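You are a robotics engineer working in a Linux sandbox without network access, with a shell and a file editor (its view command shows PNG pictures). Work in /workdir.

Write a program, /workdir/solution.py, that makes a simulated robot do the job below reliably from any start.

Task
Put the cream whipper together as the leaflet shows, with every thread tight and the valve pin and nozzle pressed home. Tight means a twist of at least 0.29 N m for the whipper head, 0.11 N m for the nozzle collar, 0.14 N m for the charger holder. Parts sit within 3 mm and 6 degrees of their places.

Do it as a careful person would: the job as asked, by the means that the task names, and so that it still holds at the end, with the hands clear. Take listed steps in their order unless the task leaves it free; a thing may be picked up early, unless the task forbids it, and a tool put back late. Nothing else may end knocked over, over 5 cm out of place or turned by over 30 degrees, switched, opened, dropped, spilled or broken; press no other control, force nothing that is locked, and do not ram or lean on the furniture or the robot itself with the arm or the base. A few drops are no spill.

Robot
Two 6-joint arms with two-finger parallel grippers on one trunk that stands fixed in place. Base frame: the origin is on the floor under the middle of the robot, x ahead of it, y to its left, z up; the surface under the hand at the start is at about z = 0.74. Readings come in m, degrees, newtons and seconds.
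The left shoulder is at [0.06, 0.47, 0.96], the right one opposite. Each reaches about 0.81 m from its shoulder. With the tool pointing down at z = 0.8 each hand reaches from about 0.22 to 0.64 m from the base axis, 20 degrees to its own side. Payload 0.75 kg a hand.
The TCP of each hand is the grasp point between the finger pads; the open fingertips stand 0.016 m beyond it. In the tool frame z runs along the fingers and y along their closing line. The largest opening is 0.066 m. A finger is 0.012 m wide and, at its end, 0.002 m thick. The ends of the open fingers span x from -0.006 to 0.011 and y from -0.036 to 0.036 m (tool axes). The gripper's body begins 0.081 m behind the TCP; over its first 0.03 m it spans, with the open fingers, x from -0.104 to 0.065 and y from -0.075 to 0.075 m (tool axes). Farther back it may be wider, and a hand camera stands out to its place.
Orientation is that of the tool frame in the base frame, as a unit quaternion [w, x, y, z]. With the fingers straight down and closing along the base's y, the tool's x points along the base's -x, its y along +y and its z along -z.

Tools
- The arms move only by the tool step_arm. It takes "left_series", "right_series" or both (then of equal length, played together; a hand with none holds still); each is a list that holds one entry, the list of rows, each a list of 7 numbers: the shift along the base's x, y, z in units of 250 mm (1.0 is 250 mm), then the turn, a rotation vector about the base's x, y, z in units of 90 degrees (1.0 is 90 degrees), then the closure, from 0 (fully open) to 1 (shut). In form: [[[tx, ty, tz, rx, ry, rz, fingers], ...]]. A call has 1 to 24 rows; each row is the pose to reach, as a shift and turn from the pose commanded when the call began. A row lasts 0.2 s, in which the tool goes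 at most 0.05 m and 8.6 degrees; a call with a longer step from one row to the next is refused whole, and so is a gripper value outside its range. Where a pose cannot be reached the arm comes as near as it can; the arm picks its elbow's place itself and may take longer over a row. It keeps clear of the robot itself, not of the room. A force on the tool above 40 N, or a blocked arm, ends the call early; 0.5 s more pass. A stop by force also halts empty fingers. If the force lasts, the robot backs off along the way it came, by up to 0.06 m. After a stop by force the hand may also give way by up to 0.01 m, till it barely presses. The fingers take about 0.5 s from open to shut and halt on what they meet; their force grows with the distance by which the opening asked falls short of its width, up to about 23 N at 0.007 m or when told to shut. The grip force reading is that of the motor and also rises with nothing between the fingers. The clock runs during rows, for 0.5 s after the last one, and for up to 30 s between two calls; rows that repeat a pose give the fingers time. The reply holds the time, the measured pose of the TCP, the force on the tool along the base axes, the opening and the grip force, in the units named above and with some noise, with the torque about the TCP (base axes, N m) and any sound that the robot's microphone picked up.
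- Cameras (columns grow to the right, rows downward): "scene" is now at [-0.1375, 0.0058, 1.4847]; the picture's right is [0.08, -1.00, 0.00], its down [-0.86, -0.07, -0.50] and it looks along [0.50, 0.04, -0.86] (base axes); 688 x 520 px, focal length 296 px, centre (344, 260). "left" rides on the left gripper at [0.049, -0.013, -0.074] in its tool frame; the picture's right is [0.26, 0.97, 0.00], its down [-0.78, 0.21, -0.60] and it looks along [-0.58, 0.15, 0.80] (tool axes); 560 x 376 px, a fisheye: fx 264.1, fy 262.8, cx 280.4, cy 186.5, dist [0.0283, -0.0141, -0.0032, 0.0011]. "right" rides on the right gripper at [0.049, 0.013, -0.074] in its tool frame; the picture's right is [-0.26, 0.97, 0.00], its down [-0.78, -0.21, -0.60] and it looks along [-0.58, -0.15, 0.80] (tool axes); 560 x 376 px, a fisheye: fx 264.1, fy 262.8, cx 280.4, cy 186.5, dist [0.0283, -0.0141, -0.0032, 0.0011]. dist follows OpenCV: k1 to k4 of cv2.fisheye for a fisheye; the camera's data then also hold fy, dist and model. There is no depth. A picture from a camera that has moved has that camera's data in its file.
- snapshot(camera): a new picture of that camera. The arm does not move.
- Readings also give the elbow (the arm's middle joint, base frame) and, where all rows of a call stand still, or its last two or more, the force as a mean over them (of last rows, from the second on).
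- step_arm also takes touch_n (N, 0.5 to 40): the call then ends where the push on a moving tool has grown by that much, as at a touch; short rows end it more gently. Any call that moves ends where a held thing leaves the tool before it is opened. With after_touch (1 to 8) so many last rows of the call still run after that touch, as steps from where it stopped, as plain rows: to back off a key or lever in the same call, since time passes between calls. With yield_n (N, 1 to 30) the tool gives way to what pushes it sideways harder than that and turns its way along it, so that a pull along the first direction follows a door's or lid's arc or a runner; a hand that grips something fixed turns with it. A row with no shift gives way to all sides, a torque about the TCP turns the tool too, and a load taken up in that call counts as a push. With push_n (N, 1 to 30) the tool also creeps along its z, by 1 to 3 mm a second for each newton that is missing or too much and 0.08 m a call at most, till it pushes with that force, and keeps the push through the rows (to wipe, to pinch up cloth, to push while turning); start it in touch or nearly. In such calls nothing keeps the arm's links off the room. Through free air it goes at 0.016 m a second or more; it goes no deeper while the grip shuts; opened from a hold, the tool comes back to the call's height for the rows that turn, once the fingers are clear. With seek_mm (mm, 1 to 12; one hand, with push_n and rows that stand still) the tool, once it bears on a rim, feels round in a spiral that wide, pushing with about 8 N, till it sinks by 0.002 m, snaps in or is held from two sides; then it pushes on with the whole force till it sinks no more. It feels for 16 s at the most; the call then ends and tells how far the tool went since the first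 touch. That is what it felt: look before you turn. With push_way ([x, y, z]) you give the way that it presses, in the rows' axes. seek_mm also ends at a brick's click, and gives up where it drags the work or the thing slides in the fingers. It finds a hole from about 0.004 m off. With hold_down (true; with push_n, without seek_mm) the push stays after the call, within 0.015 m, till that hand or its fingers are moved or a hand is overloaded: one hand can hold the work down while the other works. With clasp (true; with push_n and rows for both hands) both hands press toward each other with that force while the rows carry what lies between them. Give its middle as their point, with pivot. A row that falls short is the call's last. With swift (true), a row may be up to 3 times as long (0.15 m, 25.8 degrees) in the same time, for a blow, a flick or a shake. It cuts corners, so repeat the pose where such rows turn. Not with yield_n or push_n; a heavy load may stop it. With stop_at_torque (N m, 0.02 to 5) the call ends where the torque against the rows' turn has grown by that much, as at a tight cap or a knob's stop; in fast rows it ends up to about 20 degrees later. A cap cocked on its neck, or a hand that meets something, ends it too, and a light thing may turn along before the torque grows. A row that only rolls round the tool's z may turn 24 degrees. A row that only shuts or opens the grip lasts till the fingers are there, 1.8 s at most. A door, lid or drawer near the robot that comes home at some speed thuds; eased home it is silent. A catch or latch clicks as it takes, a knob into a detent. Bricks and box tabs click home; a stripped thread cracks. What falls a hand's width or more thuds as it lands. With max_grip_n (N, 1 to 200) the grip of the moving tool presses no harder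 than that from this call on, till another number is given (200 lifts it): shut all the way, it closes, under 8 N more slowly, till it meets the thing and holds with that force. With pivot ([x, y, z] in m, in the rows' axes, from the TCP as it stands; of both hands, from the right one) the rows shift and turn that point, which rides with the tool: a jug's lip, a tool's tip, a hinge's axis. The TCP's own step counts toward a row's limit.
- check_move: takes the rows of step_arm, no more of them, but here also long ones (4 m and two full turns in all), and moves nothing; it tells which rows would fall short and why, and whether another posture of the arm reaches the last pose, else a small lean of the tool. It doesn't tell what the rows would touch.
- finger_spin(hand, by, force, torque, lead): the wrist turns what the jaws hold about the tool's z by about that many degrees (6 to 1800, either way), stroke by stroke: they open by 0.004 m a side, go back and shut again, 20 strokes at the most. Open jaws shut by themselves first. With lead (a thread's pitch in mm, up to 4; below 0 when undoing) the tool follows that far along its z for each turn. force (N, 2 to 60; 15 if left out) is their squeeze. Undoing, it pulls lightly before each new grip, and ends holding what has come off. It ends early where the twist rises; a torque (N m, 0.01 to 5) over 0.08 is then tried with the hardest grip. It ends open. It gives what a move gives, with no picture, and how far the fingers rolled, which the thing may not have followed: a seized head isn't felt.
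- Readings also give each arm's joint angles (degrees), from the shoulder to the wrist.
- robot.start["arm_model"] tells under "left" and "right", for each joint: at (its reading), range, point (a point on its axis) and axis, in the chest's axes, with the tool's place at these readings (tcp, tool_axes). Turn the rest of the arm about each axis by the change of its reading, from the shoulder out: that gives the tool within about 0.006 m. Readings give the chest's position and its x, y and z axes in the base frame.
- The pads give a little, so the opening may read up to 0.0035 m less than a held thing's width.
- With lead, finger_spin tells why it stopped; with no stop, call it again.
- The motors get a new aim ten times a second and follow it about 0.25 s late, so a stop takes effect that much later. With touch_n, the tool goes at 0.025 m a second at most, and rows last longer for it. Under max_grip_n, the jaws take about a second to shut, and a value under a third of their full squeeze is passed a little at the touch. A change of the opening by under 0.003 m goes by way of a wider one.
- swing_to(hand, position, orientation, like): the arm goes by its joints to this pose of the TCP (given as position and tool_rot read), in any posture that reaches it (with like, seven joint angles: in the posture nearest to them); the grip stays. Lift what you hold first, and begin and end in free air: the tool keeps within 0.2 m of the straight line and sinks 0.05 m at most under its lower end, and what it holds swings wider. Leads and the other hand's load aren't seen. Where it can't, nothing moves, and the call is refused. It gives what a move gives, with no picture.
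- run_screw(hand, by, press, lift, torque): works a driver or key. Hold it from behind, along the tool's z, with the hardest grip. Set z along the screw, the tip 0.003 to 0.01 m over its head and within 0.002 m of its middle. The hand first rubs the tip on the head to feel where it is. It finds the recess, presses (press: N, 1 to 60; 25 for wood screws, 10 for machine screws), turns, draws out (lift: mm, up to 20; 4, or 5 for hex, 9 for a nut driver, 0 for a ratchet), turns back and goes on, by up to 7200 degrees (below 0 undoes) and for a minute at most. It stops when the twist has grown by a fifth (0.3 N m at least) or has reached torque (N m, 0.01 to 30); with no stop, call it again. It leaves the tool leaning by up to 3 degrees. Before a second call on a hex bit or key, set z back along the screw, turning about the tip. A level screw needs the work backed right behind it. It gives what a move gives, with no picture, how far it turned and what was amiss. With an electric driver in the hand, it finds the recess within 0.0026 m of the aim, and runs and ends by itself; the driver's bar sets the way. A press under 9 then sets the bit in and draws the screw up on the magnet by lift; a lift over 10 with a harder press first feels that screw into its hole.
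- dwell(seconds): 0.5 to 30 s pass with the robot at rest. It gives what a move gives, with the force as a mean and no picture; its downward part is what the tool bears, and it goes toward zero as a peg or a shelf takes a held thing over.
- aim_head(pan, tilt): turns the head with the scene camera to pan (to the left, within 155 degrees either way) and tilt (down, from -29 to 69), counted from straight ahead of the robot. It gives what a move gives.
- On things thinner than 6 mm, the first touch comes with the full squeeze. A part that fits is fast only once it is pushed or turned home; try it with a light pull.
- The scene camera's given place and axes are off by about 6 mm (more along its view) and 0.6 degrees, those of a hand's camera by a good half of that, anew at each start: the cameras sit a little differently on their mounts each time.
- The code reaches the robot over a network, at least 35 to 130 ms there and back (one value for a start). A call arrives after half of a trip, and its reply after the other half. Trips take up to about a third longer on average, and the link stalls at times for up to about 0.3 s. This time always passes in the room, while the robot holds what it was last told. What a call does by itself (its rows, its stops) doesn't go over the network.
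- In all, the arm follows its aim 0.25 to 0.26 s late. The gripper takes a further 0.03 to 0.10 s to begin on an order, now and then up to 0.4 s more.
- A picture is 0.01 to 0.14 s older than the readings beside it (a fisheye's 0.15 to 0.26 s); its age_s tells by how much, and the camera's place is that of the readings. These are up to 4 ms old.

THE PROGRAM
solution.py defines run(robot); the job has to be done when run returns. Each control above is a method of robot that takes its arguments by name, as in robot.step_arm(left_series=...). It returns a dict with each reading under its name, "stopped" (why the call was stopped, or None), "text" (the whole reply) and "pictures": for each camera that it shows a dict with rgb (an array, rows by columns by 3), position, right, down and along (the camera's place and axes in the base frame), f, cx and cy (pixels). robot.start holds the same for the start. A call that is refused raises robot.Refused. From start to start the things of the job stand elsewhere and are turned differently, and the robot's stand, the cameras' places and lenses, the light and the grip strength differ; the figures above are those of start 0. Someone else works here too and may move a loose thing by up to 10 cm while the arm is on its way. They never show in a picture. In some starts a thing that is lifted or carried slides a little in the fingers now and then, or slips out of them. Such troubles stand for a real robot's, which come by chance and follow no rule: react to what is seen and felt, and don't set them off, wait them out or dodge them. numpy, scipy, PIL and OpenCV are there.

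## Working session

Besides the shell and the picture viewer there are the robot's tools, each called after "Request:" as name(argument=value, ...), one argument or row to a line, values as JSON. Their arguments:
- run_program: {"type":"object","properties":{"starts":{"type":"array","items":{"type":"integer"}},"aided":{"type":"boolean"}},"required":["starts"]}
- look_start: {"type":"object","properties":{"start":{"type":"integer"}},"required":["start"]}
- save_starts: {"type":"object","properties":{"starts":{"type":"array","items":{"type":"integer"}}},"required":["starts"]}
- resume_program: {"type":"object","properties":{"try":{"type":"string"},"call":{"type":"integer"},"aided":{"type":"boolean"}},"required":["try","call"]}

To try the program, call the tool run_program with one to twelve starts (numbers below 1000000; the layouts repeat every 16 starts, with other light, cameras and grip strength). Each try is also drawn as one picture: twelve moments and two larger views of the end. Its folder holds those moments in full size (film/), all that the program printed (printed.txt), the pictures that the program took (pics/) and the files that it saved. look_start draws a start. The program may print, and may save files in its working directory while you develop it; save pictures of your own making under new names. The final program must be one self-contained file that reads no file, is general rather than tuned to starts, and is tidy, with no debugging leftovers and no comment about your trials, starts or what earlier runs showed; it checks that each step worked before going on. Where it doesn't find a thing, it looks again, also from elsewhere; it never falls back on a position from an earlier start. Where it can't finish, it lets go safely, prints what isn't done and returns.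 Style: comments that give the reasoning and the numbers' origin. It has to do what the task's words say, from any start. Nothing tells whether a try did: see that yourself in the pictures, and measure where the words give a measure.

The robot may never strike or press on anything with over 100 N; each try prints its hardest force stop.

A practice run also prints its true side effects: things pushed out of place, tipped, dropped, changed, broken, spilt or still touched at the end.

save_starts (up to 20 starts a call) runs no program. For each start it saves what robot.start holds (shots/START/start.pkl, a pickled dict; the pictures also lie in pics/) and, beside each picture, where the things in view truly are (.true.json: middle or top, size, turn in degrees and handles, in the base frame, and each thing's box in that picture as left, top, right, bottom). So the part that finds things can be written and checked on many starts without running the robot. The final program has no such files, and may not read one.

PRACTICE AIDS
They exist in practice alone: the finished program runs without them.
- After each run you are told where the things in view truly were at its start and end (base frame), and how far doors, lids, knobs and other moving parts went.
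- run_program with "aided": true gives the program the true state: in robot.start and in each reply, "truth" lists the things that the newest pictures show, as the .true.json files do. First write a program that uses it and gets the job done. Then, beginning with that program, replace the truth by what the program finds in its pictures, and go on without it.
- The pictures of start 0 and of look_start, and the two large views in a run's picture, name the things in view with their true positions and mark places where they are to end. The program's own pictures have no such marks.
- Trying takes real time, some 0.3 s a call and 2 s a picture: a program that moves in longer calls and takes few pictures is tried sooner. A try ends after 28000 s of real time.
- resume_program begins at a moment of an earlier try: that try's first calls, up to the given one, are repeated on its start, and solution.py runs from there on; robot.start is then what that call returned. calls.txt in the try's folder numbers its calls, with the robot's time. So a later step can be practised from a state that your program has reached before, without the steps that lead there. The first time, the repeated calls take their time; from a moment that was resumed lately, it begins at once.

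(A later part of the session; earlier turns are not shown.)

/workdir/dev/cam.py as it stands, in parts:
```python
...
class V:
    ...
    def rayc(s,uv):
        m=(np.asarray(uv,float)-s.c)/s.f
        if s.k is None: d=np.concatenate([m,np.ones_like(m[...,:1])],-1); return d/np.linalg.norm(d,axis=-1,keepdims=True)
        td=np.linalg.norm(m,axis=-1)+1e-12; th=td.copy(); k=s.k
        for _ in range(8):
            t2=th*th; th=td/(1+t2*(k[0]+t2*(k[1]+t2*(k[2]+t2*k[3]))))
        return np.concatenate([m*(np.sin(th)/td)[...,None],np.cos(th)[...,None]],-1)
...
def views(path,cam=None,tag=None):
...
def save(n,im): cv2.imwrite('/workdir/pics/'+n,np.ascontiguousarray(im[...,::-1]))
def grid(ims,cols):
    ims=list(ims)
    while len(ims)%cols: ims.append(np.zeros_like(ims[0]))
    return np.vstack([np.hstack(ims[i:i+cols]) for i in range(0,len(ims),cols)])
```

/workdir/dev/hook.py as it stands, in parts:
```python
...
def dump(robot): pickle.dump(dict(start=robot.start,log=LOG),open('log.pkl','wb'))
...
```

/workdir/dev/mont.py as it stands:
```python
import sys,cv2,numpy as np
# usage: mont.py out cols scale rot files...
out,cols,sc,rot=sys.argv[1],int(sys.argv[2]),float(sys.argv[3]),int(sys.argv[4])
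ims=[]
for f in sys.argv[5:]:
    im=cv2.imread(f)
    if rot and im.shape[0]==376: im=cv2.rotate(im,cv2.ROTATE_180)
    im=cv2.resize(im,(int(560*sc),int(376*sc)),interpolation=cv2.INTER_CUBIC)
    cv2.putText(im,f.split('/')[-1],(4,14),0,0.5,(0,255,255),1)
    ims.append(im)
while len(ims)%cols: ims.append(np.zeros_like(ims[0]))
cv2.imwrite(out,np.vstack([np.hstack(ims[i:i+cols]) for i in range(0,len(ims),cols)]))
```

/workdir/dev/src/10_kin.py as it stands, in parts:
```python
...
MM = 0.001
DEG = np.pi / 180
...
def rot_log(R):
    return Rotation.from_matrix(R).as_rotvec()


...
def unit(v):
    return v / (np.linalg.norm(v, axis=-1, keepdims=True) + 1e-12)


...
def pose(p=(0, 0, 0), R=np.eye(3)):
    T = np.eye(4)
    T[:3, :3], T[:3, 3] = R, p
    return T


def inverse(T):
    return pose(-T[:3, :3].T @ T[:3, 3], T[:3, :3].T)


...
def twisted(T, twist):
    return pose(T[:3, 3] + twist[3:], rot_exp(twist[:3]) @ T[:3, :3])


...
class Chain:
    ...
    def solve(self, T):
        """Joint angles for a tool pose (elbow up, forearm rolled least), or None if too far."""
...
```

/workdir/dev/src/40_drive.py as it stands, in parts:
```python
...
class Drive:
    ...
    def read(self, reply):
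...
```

```bash
cd /workdir && cat dev/ba.py dev/ba2.py
```

```text
from fit0 import *
S0=dict(ta=135,tb=95,th=18,t0=0,ta0=135,tb0=95,
 bR=33,bz1=127,bR2=30.5,bz2=131,nR=23.5,nz=152,nI=20,
 gR=30,gI=24.8,gh=8,
 sR=23.5,sI=17,sb=19,sz=25,sh=32,
 hR=30,hz=26,hRt=29,hzt=27,
 oX=-15,oY=0,oR=8,oI=4.5,oz=38,iX=15,iY=0,iR=6.5,iz=38,
 cR=12,cz=27,cs=5.5,ch=39,cst=4.5,
 zR=9,zz=12,zt=6.5,zh=30,zI=4,
 kR=12.5,kz=80,kt=8,kh=87,
 pr=4,pz=11,pR=6,ph=22)
def solids(s):
    # name: list of (offset, profile, circle idx, silhouette seg idx)
    return {
 'whipper bottle':[((0,0),[(0,0),(s['bR'],0),(s['bR'],s['bz1']),(s['bR2'],s['bz2']),(s['nR'],s['bz2']),(s['nR'],s['nz']),(s['nI'],s['nz']),(s['nI'],100),(0,100)],[1,2,3,4,5,6],[1,4])],
 'neck gasket':[((0,0),[(s['gI'],0),(s['gR'],0),(s['gR'],s['gh']),(s['gI'],s['gh'])],[0,1,2,3],[])],
 'neck sieve':[((0,0),[(0,0),(s['sb'],0),(s['sb'],s['sz']),(s['sR'],s['sz']),(s['sR'],s['sh']),(s['sI'],s['sh']),(s['sI'],3),(0,3)],[1,3,4,5],[1,3])],
 'whipper head':[((0,0),[(0,0),(s['hR'],0),(s['hR'],s['hz']),(s['hRt'],s['hzt']),(0,s['hzt'])],[1,3],[1]),
    ((s['oX'],s['oY']),[(0,s['hzt']),(s['oR'],s['hzt']),(s['oR'],s['oz']),(s['oI'],s['oz']),(s['oI'],s['hzt']+1),(0,s['hzt']+1)],[1,2,3],[1]),
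    ((s['iX'],s['iY']),[(0,s['hzt']),(s['iR'],s['hzt']),(s['iR'],s['iz']),(0,s['iz'])],[1,2],[1])],
 'nozzle collar':[((0,0),[(0,0),(s['cR'],0),(s['cR'],s['cz']),(s['cs'],s['cz']),(s['cs'],s['ch']-2),(s['cst'],s['ch']),(0,s['ch'])],[1,2,5],[1,3])],
 'piping nozzle':[((0,0),[(0,0),(s['zR'],0),(s['zR'],s['zz']),(s['zt'],s['zh']),(s['zI'],s['zh']),(s['zI'],5),(0,5)],[1,3,4],[1,2])],
 'charger holder':[((0,0),[(0,0),(s['kR'],0),(s['kR'],s['kz']),(s['kt'],s['kh']),(0,s['kh'])],[1,3],[1])],
 'valve pin':[((0,0),[(0,0),(s['pr'],0),(s['pr'],s['pz']),(s['pR'],s['pz']),(s['pR'],s['ph']),(0,s['ph'])],[1,3,4],[1,3])]}
def origin(t,o):
    a=np.radians(t['yaw']+o[3]); Rm=Rot.from_rotvec([0,0,a]).as_matrix()
    c=np.array([t['centre'][0],t['centre'][1],t['foot_top_z'][0]])+np.array(o[:3])/1000
    if t['name']=='whipper head': c=c-Rm@[0,0.003,0]
    return c,Rm
def edges(parts,c,Rm,cam):
    P=[];T=[];ID=[]
    for k,(off,pr,ci,si) in enumerate(parts):
        pr=np.array(pr,float)/1000; o=np.array([off[0],off[1],0])/1000; C=(cam-c)@Rm-o
        for i in ci:
            n=36 if i>=0 else 0; a=np.arange(n)*2*np.pi/n
            P.append(o+np.c_[pr[i,0]*np.cos(a),pr[i,0]*np.sin(a),np.full(n,pr[i,1])]); T.append(np.c_[-np.sin(a),np.cos(a),np.zeros(n)]); ID+=[(k,'c',i)]*n
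        for i in si:
            (r0,z0),(r1,z1)=pr[i],pr[i+1]; d=np.hypot(C[0],C[1]); ph=np.arctan2(C[1],C[0])
            cs=(r0+(r1-r0)/(z1-z0)*(C[2]-z0))/d
            for sg in(-1,1):
                a=ph+sg*np.arccos(np.clip(cs,-1,1)); u=np.linspace(.12,.88,8); r=r0+(r1-r0)*u
                P.append(o+np.c_[r*np.cos(a),r*np.sin(a),z0+(z1-z0)*u]); t=np.array([(r1-r0)*np.cos(a),(r1-r0)*np.sin(a),z1-z0]); T.append(np.tile(t/np.linalg.norm(t),(8,1))); ID+=[(k,'s',i)]*8
    return np.vstack(P)@Rm.T+c,np.vstack(T)@Rm.T,ID
def raster(pr):
    m=np.zeros((700,160),np.uint8); p=np.array(pr,float)*4; p[p[:,0]==0,0]=-8
    cv2.fillPoly(m,[np.round(p).astype(np.int32)],1); return cv2.erode(m,np.ones((3,3),np.uint8),borderValue=1)
def hidden(P,cam,occ):
    d=cam-P; d/=np.linalg.norm(d,axis=1,keepdims=True); st=np.r_[np.arange(0.0007,0.02,0.001),np.arange(0.02,0.2,0.003)]
    X=P[:,None]+st[None,:,None]*d[:,None]; h=np.zeros(len(P),bool)
    for c,Rm,m in occ:
        Y=(X-c)@Rm*4000; r=np.hypot(Y[...,0],Y[...,1]).astype(int); z=np.floor(Y[...,2]).astype(int)
        ok=(r<160)&(z>=1)&(z<700); h|=(ok&(m[np.clip(z,0,699),np.clip(r,0,159)]>0)).any(1)
    return h
def tray2(cam,t,s,o):
    u=np.linspace(-1,1,30); P=[];T=[];ID=[]; c,Rm=origin(t,o)
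    for k in range(4):
        an=np.radians(90*k); tt=Rm@[np.cos(an),np.sin(an),0]; n=np.array([tt[1],-tt[0],0])
        l,w=(0.135,0.095) if k%2==0 else (0.095,0.135)
        far=(cam-c-n*w)@n<-0.0
        key=('tb' if k%2==0 else 'ta')
        P.append(c+n*s[key if far else key+'0']/1000+np.outer(u*(l-.018),tt)+[0,0,(s['th'] if far else s['t0'])/1000]); T.append(np.tile(tt,(30,1))); ID+=[(0,'far' if far else 'near',k)]*30
    return np.vstack(P),np.vstack(T),ID
TR='cream whipper parts tray'
def model(name,t,s,o,cam):
    if name==TR: return tray2(cam,t,s,o)
    c,Rm=origin(t,o); return edges(solids(s)[name],c,Rm,cam)
def occl(T,s,O):
    occ=[]
    for n,parts in solids(s).items():
        if n in O:
            c,Rm=origin(T[n],O[n])
            for off,pr,_,_ in parts: occ.append((c+Rm@[off[0]/1000,off[1]/1000,0],Rm,raster(pr)))
    return occ
def run_ba(sets,s,free,Ls,prior=3.,rep=True):
    for L in Ls:
        keys=[('s',k) for k in free]; 
        for a,(vs,T,O) in enumerate(sets):
            keys+=[('o',a,n,j) for n in O for j in (0,1,3)]+[('v',a,i,j) for i in range(len(vs)) for j in range(6)]
        ix={k:i for i,k in enumerate(keys)}; blocks=[]; stats={}
        for a,(vs,T,O) in enumerate(sets):
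            occ=occl(T,s,O)
            for i,v in enumerate(vs):
                setpose(v,v.x)
                for n in O:
                    if n!=TR and (np.linalg.norm(np.array(T[n]['centre'])-v.t)>0.45 or (v.proj(np.array(T[n]['centre']))-v.c).__abs__().max()>300): continue
                    P,Tn,ID=model(n,T[n],s,O[n],v.t); q,nn,ok,g=search(v,P,Tn,L,thr=4)
                    if ok.sum()<6: continue
                    ok[ok]=~hidden(P[ok],v.t,occ)
                    if ok.sum()<6: continue
                    f=lambda P:((v.proj(P[ok])-q[ok])*nn[ok]).sum(1)
                    r=f(P); J=[];I=[]
                    for k in free:
                        if k[0] not in dict(zip([TR,'whipper bottle','neck gasket','neck sieve','whipper head','nozzle collar','piping nozzle','charger holder','valve pin'],['t','bn','g','s','hoi','c','z','k','p']))[n]: continue
                        J.append((f(model(n,T[n],{**s,k:s[k]+.01},O[n],v.t)[0])-r)/.01); I.append(ix['s',k])
                    for j in(0,1,3):
                        o=O[n].copy(); o[j]+=.01; J.append((f(model(n,T[n],s,o,v.t)[0])-r)/.01); I.append(ix['o',a,n,j])
                    for j in range(6):
                        x=v.x.copy(); x[j]+=1e-5; setpose(v,x); J.append((f(P)-r)/1e-5); I.append(ix['v',a,i,j])
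                    setpose(v,v.x); blocks.append((np.array(I),np.array(J).T,r,1. if n!=TR else .5))
                    for d,rr in zip([d for d,k in zip(ID,ok) if k],r): stats.setdefault((n,)+d,[]).append(rr)
        N=len(keys); pw=np.zeros(N); pv=np.zeros(N)
        for k,i in ix.items():
            if k[0]=='s': pw[i]=1/prior; pv[i]=s[k[1]]-S0[k[1]]
            elif k[0]=='o': pw[i]=(10/0.3 if k[3]<2 else 10/.5) if not(k[2]=='whipper head') else 1; pv[i]=sets[k[1]][2][k[2]][k[3]]
            else: pw[i]=1/0.1 if k[3]<3 else 1/0.01; pv[i]=sets[k[1]][0][k[2]].x[k[3]]
        dx=np.zeros(N)
        for it in range(6):
            H=np.diag(pw**2); b=pw**2*pv
            for I,J,r,w0 in blocks:
                e=r+J@dx[I]; w=w0*4/(1+(e/max(.35,L/6))**2)
                H[np.ix_(I,I)]+=J.T@(J*w[:,None]); b[I]+=J.T@(w*r)
            dx=-np.linalg.solve(H,b)
        for k,i in ix.items():
            if k[0]=='s': s[k[1]]+=dx[i]
            elif k[0]=='o': sets[k[1]][2][k[2]][k[3]]+=dx[i]
            else: sets[k[1]][0][k[2]].x[k[3]]+=dx[i]
        print('L',L,'med',np.median(np.abs(np.concatenate([b[2] for b in blocks]))).round(3))
    for vs,T,O in sets:
        for v in vs: setpose(v,v.x)
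    return stats
def overlay(v,name,T,s,O,half,n=360,draw=True):
    t=T[name]; im,(x,y,g)=v.virt(np.array(t['centre']),half,n); im=im.copy()
    if draw:
        P,_,_=model(name,t,s,O[name],v.t); P=P[~hidden(P,v.t,occl(T,s,O))]
        C=np.array(t['centre']); z=C-v.t; D=np.linalg.norm(z); z/=D; Q=P-v.t; Q=v.t+Q*(D/(Q@z))[:,None]-C
        for a,b in zip(Q@x,Q@y): cv2.circle(im,(int((a/half+1)*(n-1)/2*4),int((b/half+1)*(n-1)/2*4)),5,(0,255,0),-1,cv2.LINE_AA,2)
    return im
import ba
from ba import *
import sys
np.set_printoptions(precision=2,suppress=True,linewidth=200)
S0.update(th=9,ta=134.5,tb=94.5,ta0=134.5,tb0=94.5,bR=32.8,bz1=124,bR2=31,bz2=131,nR=23.7,nI=21,gI=25,sI=17,sb=19.4,sz=25,hR=30,hz=28,hRt=28.5,hzt=30.5,oX=-15,oR=7.8,oI=4.8,oz=40,iX=15.5,iR=6,iz=41,cz=27,cs=5.6,zR=8.8,zz=12,zt=6.6,kR=12.4,kz=78,kt=6.5)
st=int(sys.argv[1])
vs,T=views(f'/workdir/runs/003_start{st}'); vs=[v for v in vs if v.e['tag'] in('cal','rep')]
t=T[TR]
for v in vs: fit_tray(v,t['centre'],t['yaw'],h=0.009)
for h in('left','right'):
    m=np.median([v.x for v in vs if v.e['cam']==h],0)
    for v in vs:
        if v.e['cam']==h:
            x1,r1=v.x.copy(),(abs(v.res)<.5).sum()
            fit_tray(v,t['centre'],t['yaw'],x=m.copy(),Ls=(10,6,4,2.5),h=0.009)
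            if (abs(v.res)<.5).sum()<r1-3: v.x=x1
O={n:np.zeros(4) for n in T if (n==TR or n in solids(S0)) and T[n]['tilt']==0}
sets=[(vs,T,O)]
s=dict(S0)
run_ba(sets,s,[],(5,3.5,2.5))
run_ba(sets,s,['th','ta','tb','ta0','tb0'],(2.5,2))
print({k:round(float(s[k]),2) for k in ['th','ta','tb','ta0','tb0']})
for v in vs:
    for a in('img','mask'): v.__dict__.pop(a,None)
pickle.dump((sets,s),open(f'/workdir/dev/ba2_{st}.pkl','wb'))
if st==0:
  for v in vs: print(v.e['cam'][0],np.degrees(v.x[:3]),v.x[3:]*1000,v.e['st'][v.e['cam']+'_joint angles'])
```

```bash
cd /workdir && export OMP_NUM_THREADS=1 OPENBLAS_NUM_THREADS=1 && P=runs/006_start1/pics; python3 dev/mont.py pics/m.png 3 1 1 $P/005_scene.png $P/007_left.png $P/010_left.png $P/012_left.png $P/017_left.png $P/025_right.png $P/028_right.png $P/033_right.png $P/037_right.png
```

```text
(no output)
```

View /workdir/pics/m.png

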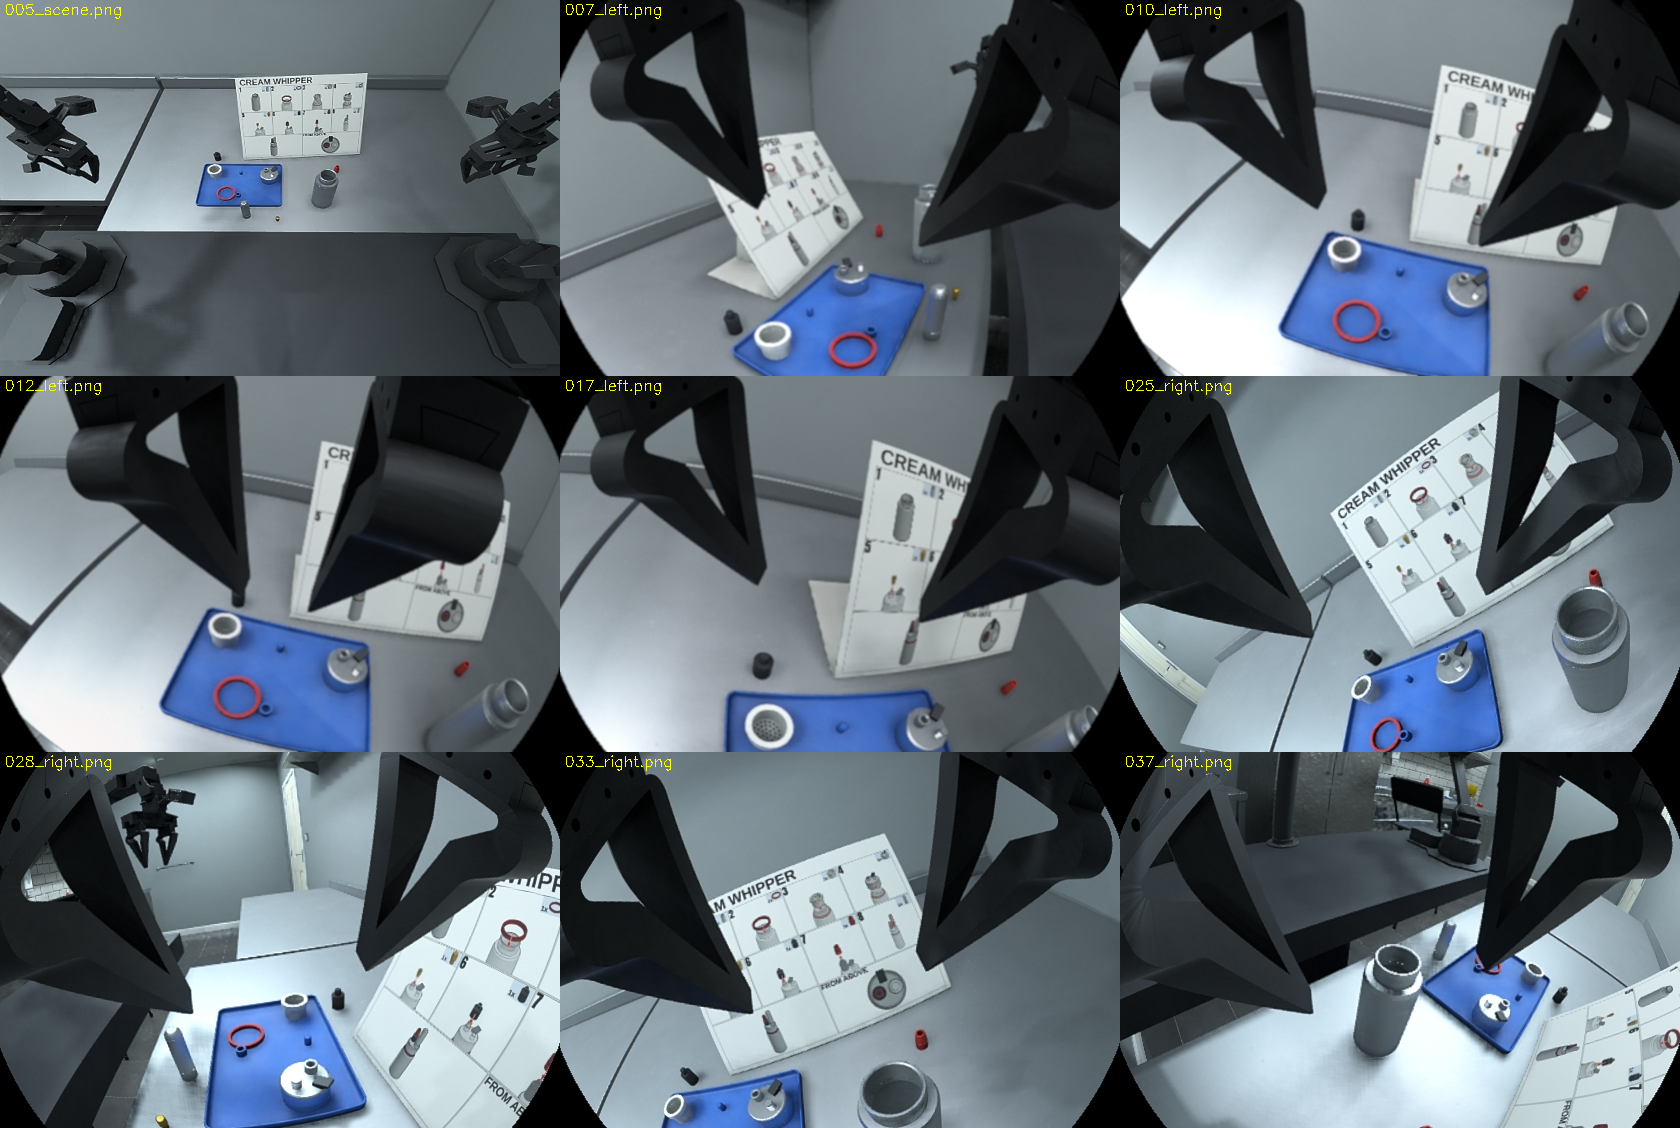

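```bash
cd /workdir && export OMP_NUM_THREADS=1 OPENBLAS_NUM_THREADS=1 && cat dev/em.py; cd dev; cat > f0.py <<'E'
from cam import *
vs,T=views('/workdir/runs/003_start1',tag='fing')
ims=[]
for v in vs:
    h=v.e['cam']; print(h,v.e['st'][h+'_gripper_width'])
for v in [vs[0],vs[2],vs[4],vs[5],vs[7],vs[9]]:
    im=(255*(v.rgb/255.)**.5).astype(np.uint8); ims.append(im)
save('m.png',grid(ims,3))
E
python3 f0.py
```

```text
from ba import *
from kin import SH,Rx,Ry,Rz,qR,ik
np.set_printoptions(precision=2,suppress=True,linewidth=200)
def chain(h,q):
    s=1 if h=='right' else -1
    q1,q2,_,q4,q5,q6,q7=q; S=SH[h]
    A=Rz(s*q1); B=A@Ry(q2+11.3); E=S+B[:,2]*.3058; C=A@Ry(q2+q4); W=E+C[:,2]*.3; D=C@Rz(s*q5); F=D@Ry(q6); G=F@Rz(s*q7)
    ax=np.array([A[:,2],A[:,1],A[:,1],C[:,2],D[:,1],F[:,2]]); pt=np.array([S,S,E,W,W,W])
    return ax,pt,G,W+G[:,2]*.1997
def design(h,v,kind):
    ax,pt,G,p=chain(h,v.e['st'][h+'_joint angles'])
    J=np.vstack([ax.T,np.cross(ax,v.t0-pt).T])
    cols=[J]
    M=np.zeros((6,6)); M[:3,:3]=G; M[3:,3:]=G; cols.append(M)
    if kind>=1:
        com=[(pt[1]+pt[2])/2,(pt[2]+pt[3])/2,pt[3]+G[:,2]*.08]; m=[.8,.7,.7]
        tq=np.zeros(6)
        for j,first in enumerate([0,0,1,2,2,2]):
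            tq[j]=sum(np.cross(com[k]-pt[j],[0,0,-9.81*m[k]])@ax[j] for k in range(first,3))
        cols.append((J*tq)[:,1:5])
        v.tq=tq
    if kind>=2: cols.append((J*np.tanh(tq/0.02))[:,3:5])
    if kind>=3: cols.append(np.vstack([np.zeros((3,3)),np.eye(3)]))
    return np.hstack(cols)
if __name__=='__main__':
  for st in(0,1,5):
    (sets,s)=pickle.load(open(f'ba2_{st}.pkl','rb')); vs=sets[0][0]
    for h in('left','right'):
        w=[v for v in vs if v.e['cam']==h]
        for kind in(0,1,2):
            A=np.array([design(h,v,kind) for v in w]); y=np.array([v.x for v in w]); sg=np.r_[[.002]*3,[.0007]*3]
            pr=np.r_[[.05]*6,[.006]*3,[.003]*3,[.01]*4,[.01]*2,[.005]*3][:A.shape[2]]; W=np.ones(len(w))
            for it in range(15):
                Aw=(A/sg[:,None]*W[:,None,None]).reshape(-1,A.shape[2]); yw=(y/sg*W[:,None]).ravel()
                x=np.linalg.solve(Aw.T@Aw+np.diag(pr**-2),Aw.T@yw); r=y-A@x; W=1/np.sqrt(1+((r/sg)**2).mean(1)/1.5)**1.5
            print(st,h[0],kind,'med res deg',np.degrees(np.median(abs(r[:,:3]),0)),'mm',np.median(abs(r[:,3:]),0)*1000,'| q',np.degrees(x[:6]),'cam',np.degrees(x[6:9]),x[9:12]*1000,np.degrees(x[12:]))
left 0.046
left 0.0261
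left 0.0128
left 0.0
left 0.0657
right 0.046
right 0.0262
right 0.0132
right 0.0003
right 0.0659
```

View /workdir/pics/m.png

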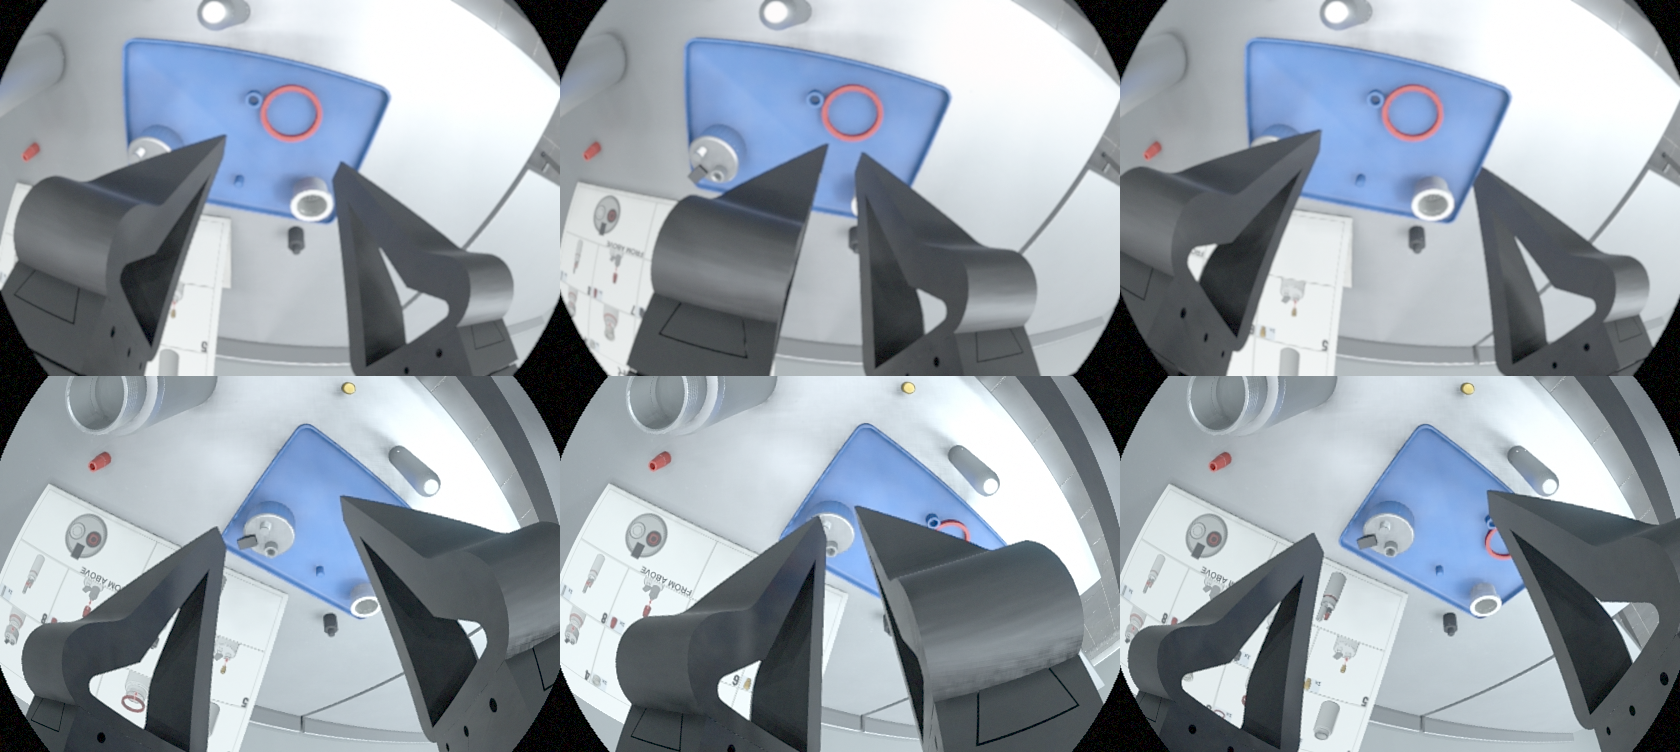

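```bash
cd /workdir/dev && export OMP_NUM_THREADS=1 OPENBLAS_NUM_THREADS=1 && cat > f1.py <<'E'
from cam import *
exec(open('src/10_kin.py').read())
np.set_printoptions(precision=2,suppress=True,linewidth=200)
def rd(r,h):
    w,x,y,z=r[h+'_tool_rot']; return pose(r[h+'_position'],Rotation.from_quat([x,y,z,w]).as_matrix())
def load():
    out=[]
    for s in (0,1,5):
        vs,T=views(f'/workdir/runs/003_start{s}')
        for v in vs:
            if v.e['tag']=='fing' or (v.e['tag']=='cal' and v.i%3==0):
                h=v.e['cam']; v.key=(s,h); v.w=v.e['st'][h+'_gripper_width']; v.T=rd(v.e['st'],h); del v.e; out.append(v)
    for s in range(12):
        D=pickle.load(open(f'/workdir/runs/006_start{s}/log.pkl','rb'))
        for e in D['log']:
            if 'left_position' in e['r']: st=e['r']
            if e['tool']=='snapshot' and e['a']['camera']!='scene':
                h=e['a']['camera']; v=V(e['r']['pictures'][h]); v.key=(s,h); v.w=st[h+'_gripper_width']; v.T=rd(st,h); out.append(v)
    for v in out: v.M=inverse(v.T)@pose(v.t0,v.R0)
    nom={}
    for v in out: nom.setdefault(v.key,[]).append(v.M)
    for v in out: v.M=np.mean(nom[v.key],0)
    return out
if __name__=='__main__':
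    vs=load()
    for k in sorted({v.key for v in vs})[:8]:
        v=[v for v in vs if v.key==k][0]; print(k,v.M[:3,3]*1e3,rot_log(v.M[:3,:3])/DEG,v.f,v.c,v.k)
    # backproject hand-picked outline points on the pad plane, start 1
    def onpad(v,uv,sg,u=0):
        d=v.M[:3,:3]@v.rayc(uv); o=v.M[:3,3]; return (o+d*(sg*(v.w/2+u)-o[1])/d[1])*1e3
    f=[v for v in vs if v.key==(1,'left') and abs(v.w-.0657)<.001][0]
    for uv in [(356,168),(355,178),(378,340),(408,255),(445,285)]: print(uv,onpad(f,uv,1))
    for uv in [(201,130),(200,148),(118,345)]: print(uv,onpad(f,uv,-1))
    f=[v for v in vs if v.key==(1,'right') and abs(v.w-.0657)<.001][0]
    for uv in [(195,158),(203,177),(178,330)]: print(uv,onpad(f,uv,-1))
    for uv in [(368,115),(371,135),(462,350)]: print(uv,onpad(f,uv,1))
E
python3 f1.py
```

```text
(0, 'left') [ 49.17 -13.19 -73.74] [-31.19 -23.9   72.42] [264.1 262.8] [280.4 186.5] [ 0.03 -0.01 -0.    0.  ]
(0, 'right') [ 48.57  13.05 -73.61] [-25.77 -33.35 100.76] [264.1 262.8] [280.4 186.5] [ 0.03 -0.01 -0.    0.  ]
(1, 'left') [ 48.16 -13.18 -73.63] [-31.16 -23.99  72.43] [264.1 262.8] [280.4 186.5] [ 0.03 -0.01 -0.    0.  ]
(1, 'right') [ 48.78  12.93 -73.72] [-25.67 -33.37 100.83] [264.1 262.8] [280.4 186.5] [ 0.03 -0.01 -0.    0.  ]
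(2, 'left') [ 48.47 -13.15 -73.26] [-31.18 -23.94  72.43] [264.1 262.8] [280.4 186.5] [ 0.03 -0.01 -0.    0.  ]
(2, 'right') [ 48.78  12.89 -73.68] [-25.72 -33.38 100.81] [264.1 262.8] [280.4 186.5] [ 0.03 -0.01 -0.    0.  ]
(3, 'left') [ 48.22 -12.68 -73.59] [-31.17 -23.91  72.47] [264.1 262.8] [280.4 186.5] [ 0.03 -0.01 -0.    0.  ]
(3, 'right') [ 48.67  12.74 -73.73] [-25.7  -33.35 100.79] [264.1 262.8] [280.4 186.5] [ 0.03 -0.01 -0.    0.  ]
(356, 168) [-0.57 33.   18.87]
(355, 178) [-3.56 33.   15.52]
(378, 340) [-16.33  33.   -48.42]
(408, 255) [  6.05  33.   -33.62]
(445, 285) [ 13.23  33.   -48.31]
(201, 130) [ -0.48 -33.    20.65]
(200, 148) [-10.15 -33.    22.82]
(118, 345) [-11.03 -33.   -59.9 ]
(195, 158) [  7.93 -33.05  14.35]
(203, 177) [ -0.8  -33.05  13.16]
(178, 330) [-12.07 -33.05 -46.81]
(368, 115) [12.61 33.05  5.85]
(371, 135) [ 5.69 33.05  4.57]
(462, 350) [ -1.54  33.05 -64.3 ]
```

```bash
cd /workdir/dev && export OMP_NUM_THREADS=1 OPENBLAS_NUM_THREADS=1 && cat > f2.py <<'E'
from f1 import *
from scipy.optimize import least_squares
import sys
G=float(sys.argv[1])
vs=[v for v in load() if v.w>.02]
for v in vs:
    g=(v.rgb.astype(np.float32).mean(2)/255)**G; v.g=cv2.GaussianBlur(g,(0,0),.5)
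    v.l=cv2.GaussianBlur(np.log(v.rgb.astype(np.float32).mean(2)+10),(0,0),1.5)
S=np.array([-6,0,-11,0, 16,16, 6,2,12,14.])
def lines(S,w,M):
    P=[];T=[];I=[]
    for sg in(-1,1):
        L=[((S[0],S[1],14),(S[2],S[3],-45),16),((4.,0,S[4]),(-4.,0,S[5]),4),((S[6],S[7],13),(S[8],S[9],-15),10)]
        for k,(a,b,n) in enumerate(L):
            if k<2 and sg*M[1,3]>w/2-.008: continue
            a,b=[np.array([p[0]*MM,sg*(w/2+p[1]*MM),p[2]*MM]) for p in(a,b)]
            P.append(np.linspace(a,b,n)); T.append(np.tile(unit(b-a)*sg*(1 if k==2 else -1),(n,1))); I+=[k]*n
    return np.vstack(P),np.vstack(T),np.array(I)
def pr(v,x,P):
    M=twisted(v.M,x); return v.pc((P-M[:3,3])@M[:3,:3])
def samp(im,uv): return map_coordinates(im,[uv[...,1],uv[...,0]],order=1,mode='nearest')
def nrm(v,x,P,T):
    a=pr(v,x,P); t=unit(pr(v,x,P+T*1e-4)-a); return a,np.c_[t[:,1],-t[:,0]]
keys=sorted({v.key for v in vs}); X={}
g=np.arange(-9,9.1,1.5)*MM; H=np.stack(np.meshgrid(g,g,g),-1).reshape(-1,3)
for k in keys:
    sc=0
    for v in [v for v in vs if v.key==k][:6]:
        P,T,I=lines(S,v.w,v.M); a,n=nrm(v,np.zeros(6),P,T); uv=v.pc((P[None]-H[:,None]-v.M[:3,3])@v.M[:3,:3])
        sc=sc+np.clip(samp(v.l,uv+2*n)-samp(v.l,uv-2*n),-.2,.6).mean(1)
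    X[k]=np.r_[0,0,0,H[np.argmax(sc)]]
for L in(8,5,3,2,2):
    obs=[]
    for v in vs:
        P,T,I=lines(S,v.w,v.M); a,n=nrm(v,X[v.key],P,T); s=np.arange(-L,L+.1,.25)
        p=a[:,None]+s[None,:,None]*n[:,None]
        d=samp(v.g,p+.75*n[:,None])-samp(v.g,p-.75*n[:,None]); j=d.argmax(1); r=np.arange(len(P))
        ok=(j>0)&(j<len(s)-1)&(samp(v.l,a+(s[j][:,None]+2)*n)-samp(v.l,a+(s[j][:,None]-2)*n)>.25)
        j=np.clip(j,1,len(s)-2); o=s[j]+.25*.5*(d[r,j-1]-d[r,j+1])/(d[r,j-1]-2*d[r,j]+d[r,j+1]-1e-9)
        q=a+o[:,None]*n; obs.append((v,q,n,ok,I,samp(v.g,q+4*n)**(1/G)))
    def res(z):
        out=[]
        for v,q,n,ok,I,_ in obs:
            i=keys.index(v.key); P,_,_=lines(z[:10],v.w,v.M); out.append(((pr(v,z[10+6*i:16+6*i]*MM,P)-q)*n).sum(1)[ok])
        return np.concatenate(out)
    z=np.r_[S,np.ravel([X[k] for k in keys])/MM]
    pw=np.r_[np.zeros(10),np.tile(1/np.r_[7,7,7,3,3,3],len(keys))]
    r=res(z); J=np.zeros((len(r),len(z))); own=np.concatenate([np.full(o[3].sum(),keys.index(o[0].key)) for o in obs])
    for j in range(10): d=np.zeros(len(z)); d[j]=1e-3; J[:,j]=(res(z+d)-r)/1e-3
    for j in range(6):
        d=np.zeros(len(z)); d[10+j::6]=1e-3; J[np.arange(len(r)),10+6*own+j]=(res(z+d)-r)/1e-3
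    dz=np.zeros(len(z))
    for it in range(8):
        w=2/(1+((r+J@dz)/max(.3,L/5))**2); Hh=J.T@(J*w[:,None])+np.diag(pw**2); dz=-np.linalg.solve(Hh,J.T@(w*r)+pw**2*z)
    z+=dz; S=z[:10]; X={k:z[10+6*i:16+6*i]*MM for i,k in enumerate(keys)}; r=res(z)
    print(L,S,'med',np.median(abs(r)),len(r))
I=np.concatenate([o[4][o[3]] for o in obs]); B=np.concatenate([o[5][o[3]] for o in obs])
print('by line',[(np.median(r[I==k]).round(2),np.median(abs(r[I==k])).round(2)) for k in range(3)])
print('by bg',[(b,np.median(r[(B>b)&(B<=b+.15)]).round(2)) for b in(.1,.25,.4,.55,.7,.85)])
A=np.array([X[k] for k in keys]); print('sd',A.std(0)[:3]/DEG,A.std(0)[3:]/MM,'sdS',np.sqrt(np.diag(np.linalg.inv(Hh)))[:10])
for k in keys:
    if k[0] in(0,1,5): print(k,X[k][:3]/DEG,X[k][3:]/MM)
pickle.dump((S,X),open('fing.pkl','wb'))
ims=[]
for v in [v for v in vs if v.key[0]==1 and v.w>.06][:1]+[v for v in vs if v.key==(3,'right')][1:3]+[v for v in vs if v.key==(7,'left')][2:3]:
    im=cv2.resize((255*(v.rgb/255.)**.6).astype(np.uint8),None,fx=1.5,fy=1.5,interpolation=cv2.INTER_CUBIC)
    for p in pr(v,X[v.key],lines(S,v.w,v.M)[0]): cv2.circle(im,tuple(((p+.5)*1.5*4-2).astype(int)),6,(0,255,0),-1,cv2.LINE_AA,2)
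    ims.append(im)
save('m.png',grid(ims,2))
E
time python3 f2.py 1; python3 f2.py 2.2 | tail -12; python3 em.py | awk '$3==0'
```

```text
8 [ -2.82   0.18 -20.04   4.55  16.17  16.13   8.38   3.23  14.08  15.26] med 0.16944583596682894 10675
5 [ -2.61   0.11 -23.76   5.97  16.52  14.49   8.37   3.27  14.02  15.41] med 0.15779586287541725 10959
3 [ -2.59   0.11 -23.99   6.06  16.17  15.68   8.36   3.27  14.01  15.41] med 0.14284831203480952 10897
2 [ -2.63   0.13 -23.95   6.04  16.1   16.01   8.36   3.28  14.02  15.39] med 0.13531515451255632 10680
2 [ -2.63   0.13 -23.95   6.04  16.11  16.01   8.36   3.28  14.02  15.4 ] med 0.1360522733874731 10673
by line [(np.float64(0.01), np.float64(0.15)), (np.float64(0.01), np.float64(0.17)), (np.float64(0.0), np.float64(0.11))]
by bg [(0.1, np.float64(-0.13)), (0.25, np.float64(-0.05)), (0.4, np.float64(-0.02)), (0.55, np.float64(0.02)), (0.7, np.float64(0.06)), (0.85, np.float64(0.06))]
sd [0.28 0.17 0.17] [2.71 2.29 2.39] sdS [0.66 0.07 0.66 0.07 0.62 0.62 0.64 0.29 0.63 0.29]
(0, 'left') [-0.44 -0.08 -0.13] [-0.35 -0.03 -0.03]
(0, 'right') [ 0.11 -0.08  0.4 ] [ 4.93 -0.37 -4.93]
(1, 'left') [-0.69 -0.12 -0.05] [ 6.09 -2.14 -0.06]
(1, 'right') [-0.01  0.06  0.28] [-2.27 -0.76  3.72]
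(5, 'left') [-0.8  -0.25  0.13] [ 1.52 -0.95 -1.18]
(5, 'right') [-0.31  0.31  0.02] [-3.48 -0.2   1.26]
3 [ -2.9    0.08 -24.09   5.98  16.64  16.17   8.45   3.45  14.11  15.45] med 0.1367972248704769 10827
2 [ -2.92   0.09 -24.05   5.96  16.59  16.42   8.45   3.44  14.12  15.43] med 0.127878608599097 10636
2 [ -2.92   0.09 -24.05   5.96  16.59  16.42   8.45   3.45  14.12  15.42] med 0.1291281666287851 10624
by line [(np.float64(0.0), np.float64(0.14)), (np.float64(0.01), np.float64(0.18)), (np.float64(-0.0), np.float64(0.1))]
by bg [(0.1, np.float64(0.01)), (0.25, np.float64(0.01)), (0.4, np.float64(-0.0)), (0.55, np.float64(0.0)), (0.7, np.float64(0.0)), (0.85, np.float64(-0.0))]
sd [0.25 0.17 0.17] [2.73 2.26 2.41] sdS [0.66 0.07 0.66 0.07 0.62 0.62 0.64 0.29 0.63 0.28]
(0, 'left') [-0.39 -0.1  -0.07] [-0.28  0.1  -0.22]
(0, 'right') [ 0.09 -0.08  0.37] [ 4.94 -0.43 -4.93]
(1, 'left') [-0.61 -0.16  0.03] [ 6.22 -1.98 -0.4 ]
(1, 'right') [-0.08  0.08  0.23] [-2.35 -0.89  3.96]
(5, 'left') [-0.73 -0.23  0.18] [ 1.5  -0.82 -1.21]
(5, 'right') [-0.36  0.33 -0.01] [-3.5 -0.3  1.2]
0 l 0 med res deg [0.13 0.16 0.1 ] mm [1.69 1.19 0.95] | q [-0.66 -1.36  2.21 -0.14 -3.92 -1.6 ] cam [-0.39 -0.36 -0.03] [ 3.74 -1.04  0.07] []
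0 r 0 med res deg [0.06 0.11 0.04] mm [0.79 0.32 0.44] | q [-0.05  0.03  0.15 -0.06  0.27  0.69] cam [ 0.07 -0.14  0.03] [ 4.67 -0.56 -6.22] []
1 l 0 med res deg [0.16 0.15 0.12] mm [0.39 1.22 0.83] | q [-0.31 -0.5   0.92 -0.14 -1.69  2.12] cam [-0.48 -0.24  0.03] [ 6.95 -1.47 -1.19] []
1 r 0 med res deg [0.1  0.1  0.04] mm [0.73 0.71 0.41] | q [ 1.97 -0.02 -0.12 -4.15 -2.15  2.61] cam [-0.06  0.35  0.02] [-2.24  0.96  4.76] []
5 l 0 med res deg [0.06 0.1  0.1 ] mm [0.95 1.47 1.43] | q [ 1.17 -1.84  2.   -4.15 -2.81  8.05] cam [-0.59 -0.29  0.12] [ 2.78 -0.8   1.46] []
5 r 0 med res deg [0.11 0.09 0.07] mm [0.63 0.35 0.64] | q [-0.98  0.3  -0.48  1.61  1.32  5.49] cam [-0.61  0.45  0.1 ] [-4.07 -2.49 -1.7 ] []
real	0m21.730s
user	0m20.699s
sys	0m0.976s
```

View /workdir/pics/m.png

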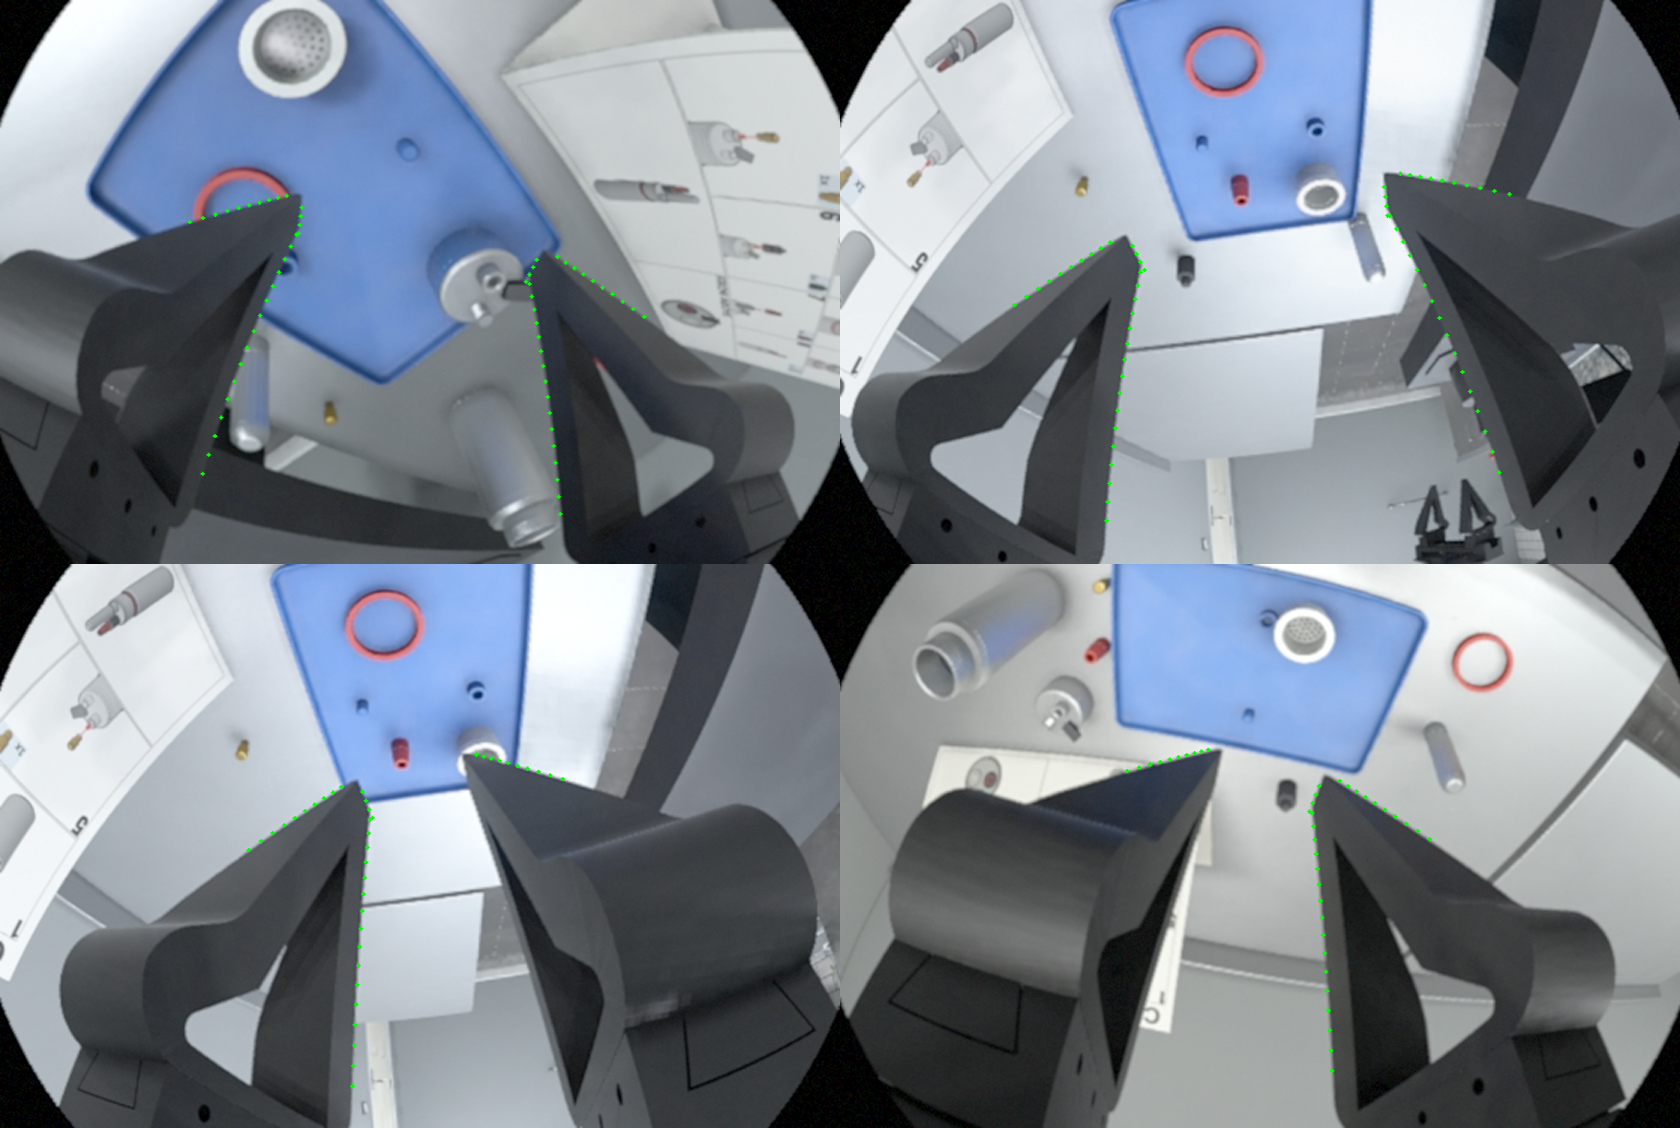

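```bash
cd /workdir/dev && export OMP_NUM_THREADS=1 OPENBLAS_NUM_THREADS=1
cat > e0.py <<'E'
from cam import *
import json
ims=[]
for s,names in [(2,['005_scene']),(6,['005_scene']),(4,None),(9,None)]:
    import glob
    fs=[f'/workdir/runs/006_start{s}/pics/{names[0]}.png'] if names else [sorted(glob.glob(f'/workdir/runs/006_start{s}/pics/*right.png'))[1]]
    rgb=cv2.imread(fs[0])[...,::-1]
    soft=cv2.GaussianBlur(rgb.astype(np.float32),(0,0),.8)
    dx,dy=[cv2.Sobel(soft,cv2.CV_32F,*o) for o in((1,0),(0,1))]
    lum=soft.mean(2); 
    gx,gy=dx.mean(2),dy.mean(2); 
    g=np.hypot(dx,dy).max(2); med=np.median(g[lum>40]); print(med)
    e=cv2.Canny(dx.astype(np.int16),dy.astype(np.int16),1.8*med,3*med,L2gradient=True)
    o=np.hstack([rgb,np.dstack([e]*3)]) if not names else np.hstack([cv2.resize(a[180:368,210:490],None,fx=2,fy=2,interpolation=i) for a,i in((rgb,cv2.INTER_CUBIC),(np.dstack([e]*3),0))])
    ims.append(o)
save('m.png',np.vstack([np.hstack([i[:,:560] for i in ims[:3]]),np.hstack([i[:,560:] for i in ims[:3]])]))
for s in (0,11):
    print([t for t in json.load(open(f'/workdir/shots/{s}/pics/000_scene.true.json'))['things'] if 'pin' in t['name']])
E
python3 e0.py
```

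```text
4.1236134
4.545482
6.404211
6.979883
[{'name': 'valve pin', 'centre': [0.385, 0.015, 0.746], 'size': [0.012, 0.012, 0.022], 'yaw': 5.0, 'tilt': 90, 'foot_top_z': [0.739, 0.753]}, {'name': 'piping nozzle', 'centre': [0.48, -0.049, 0.755], 'size': [0.018, 0.018, 0.03], 'yaw': 19.0, 'tilt': 0, 'foot_top_z': [0.74, 0.77], 'box': [373, 205, 379, 215]}]
[{'name': 'valve pin', 'centre': [0.337, 0.221, 0.746], 'size': [0.012, 0.012, 0.022], 'yaw': -91.0, 'tilt': 90, 'foot_top_z': [0.739, 0.753]}, {'name': 'piping nozzle', 'centre': [0.305, 0.298, 0.755], 'size': [0.018, 0.018, 0.03], 'yaw': -66.0, 'tilt': 0, 'foot_top_z': [0.74, 0.77], 'box': [250, 310, 258, 319]}]
```

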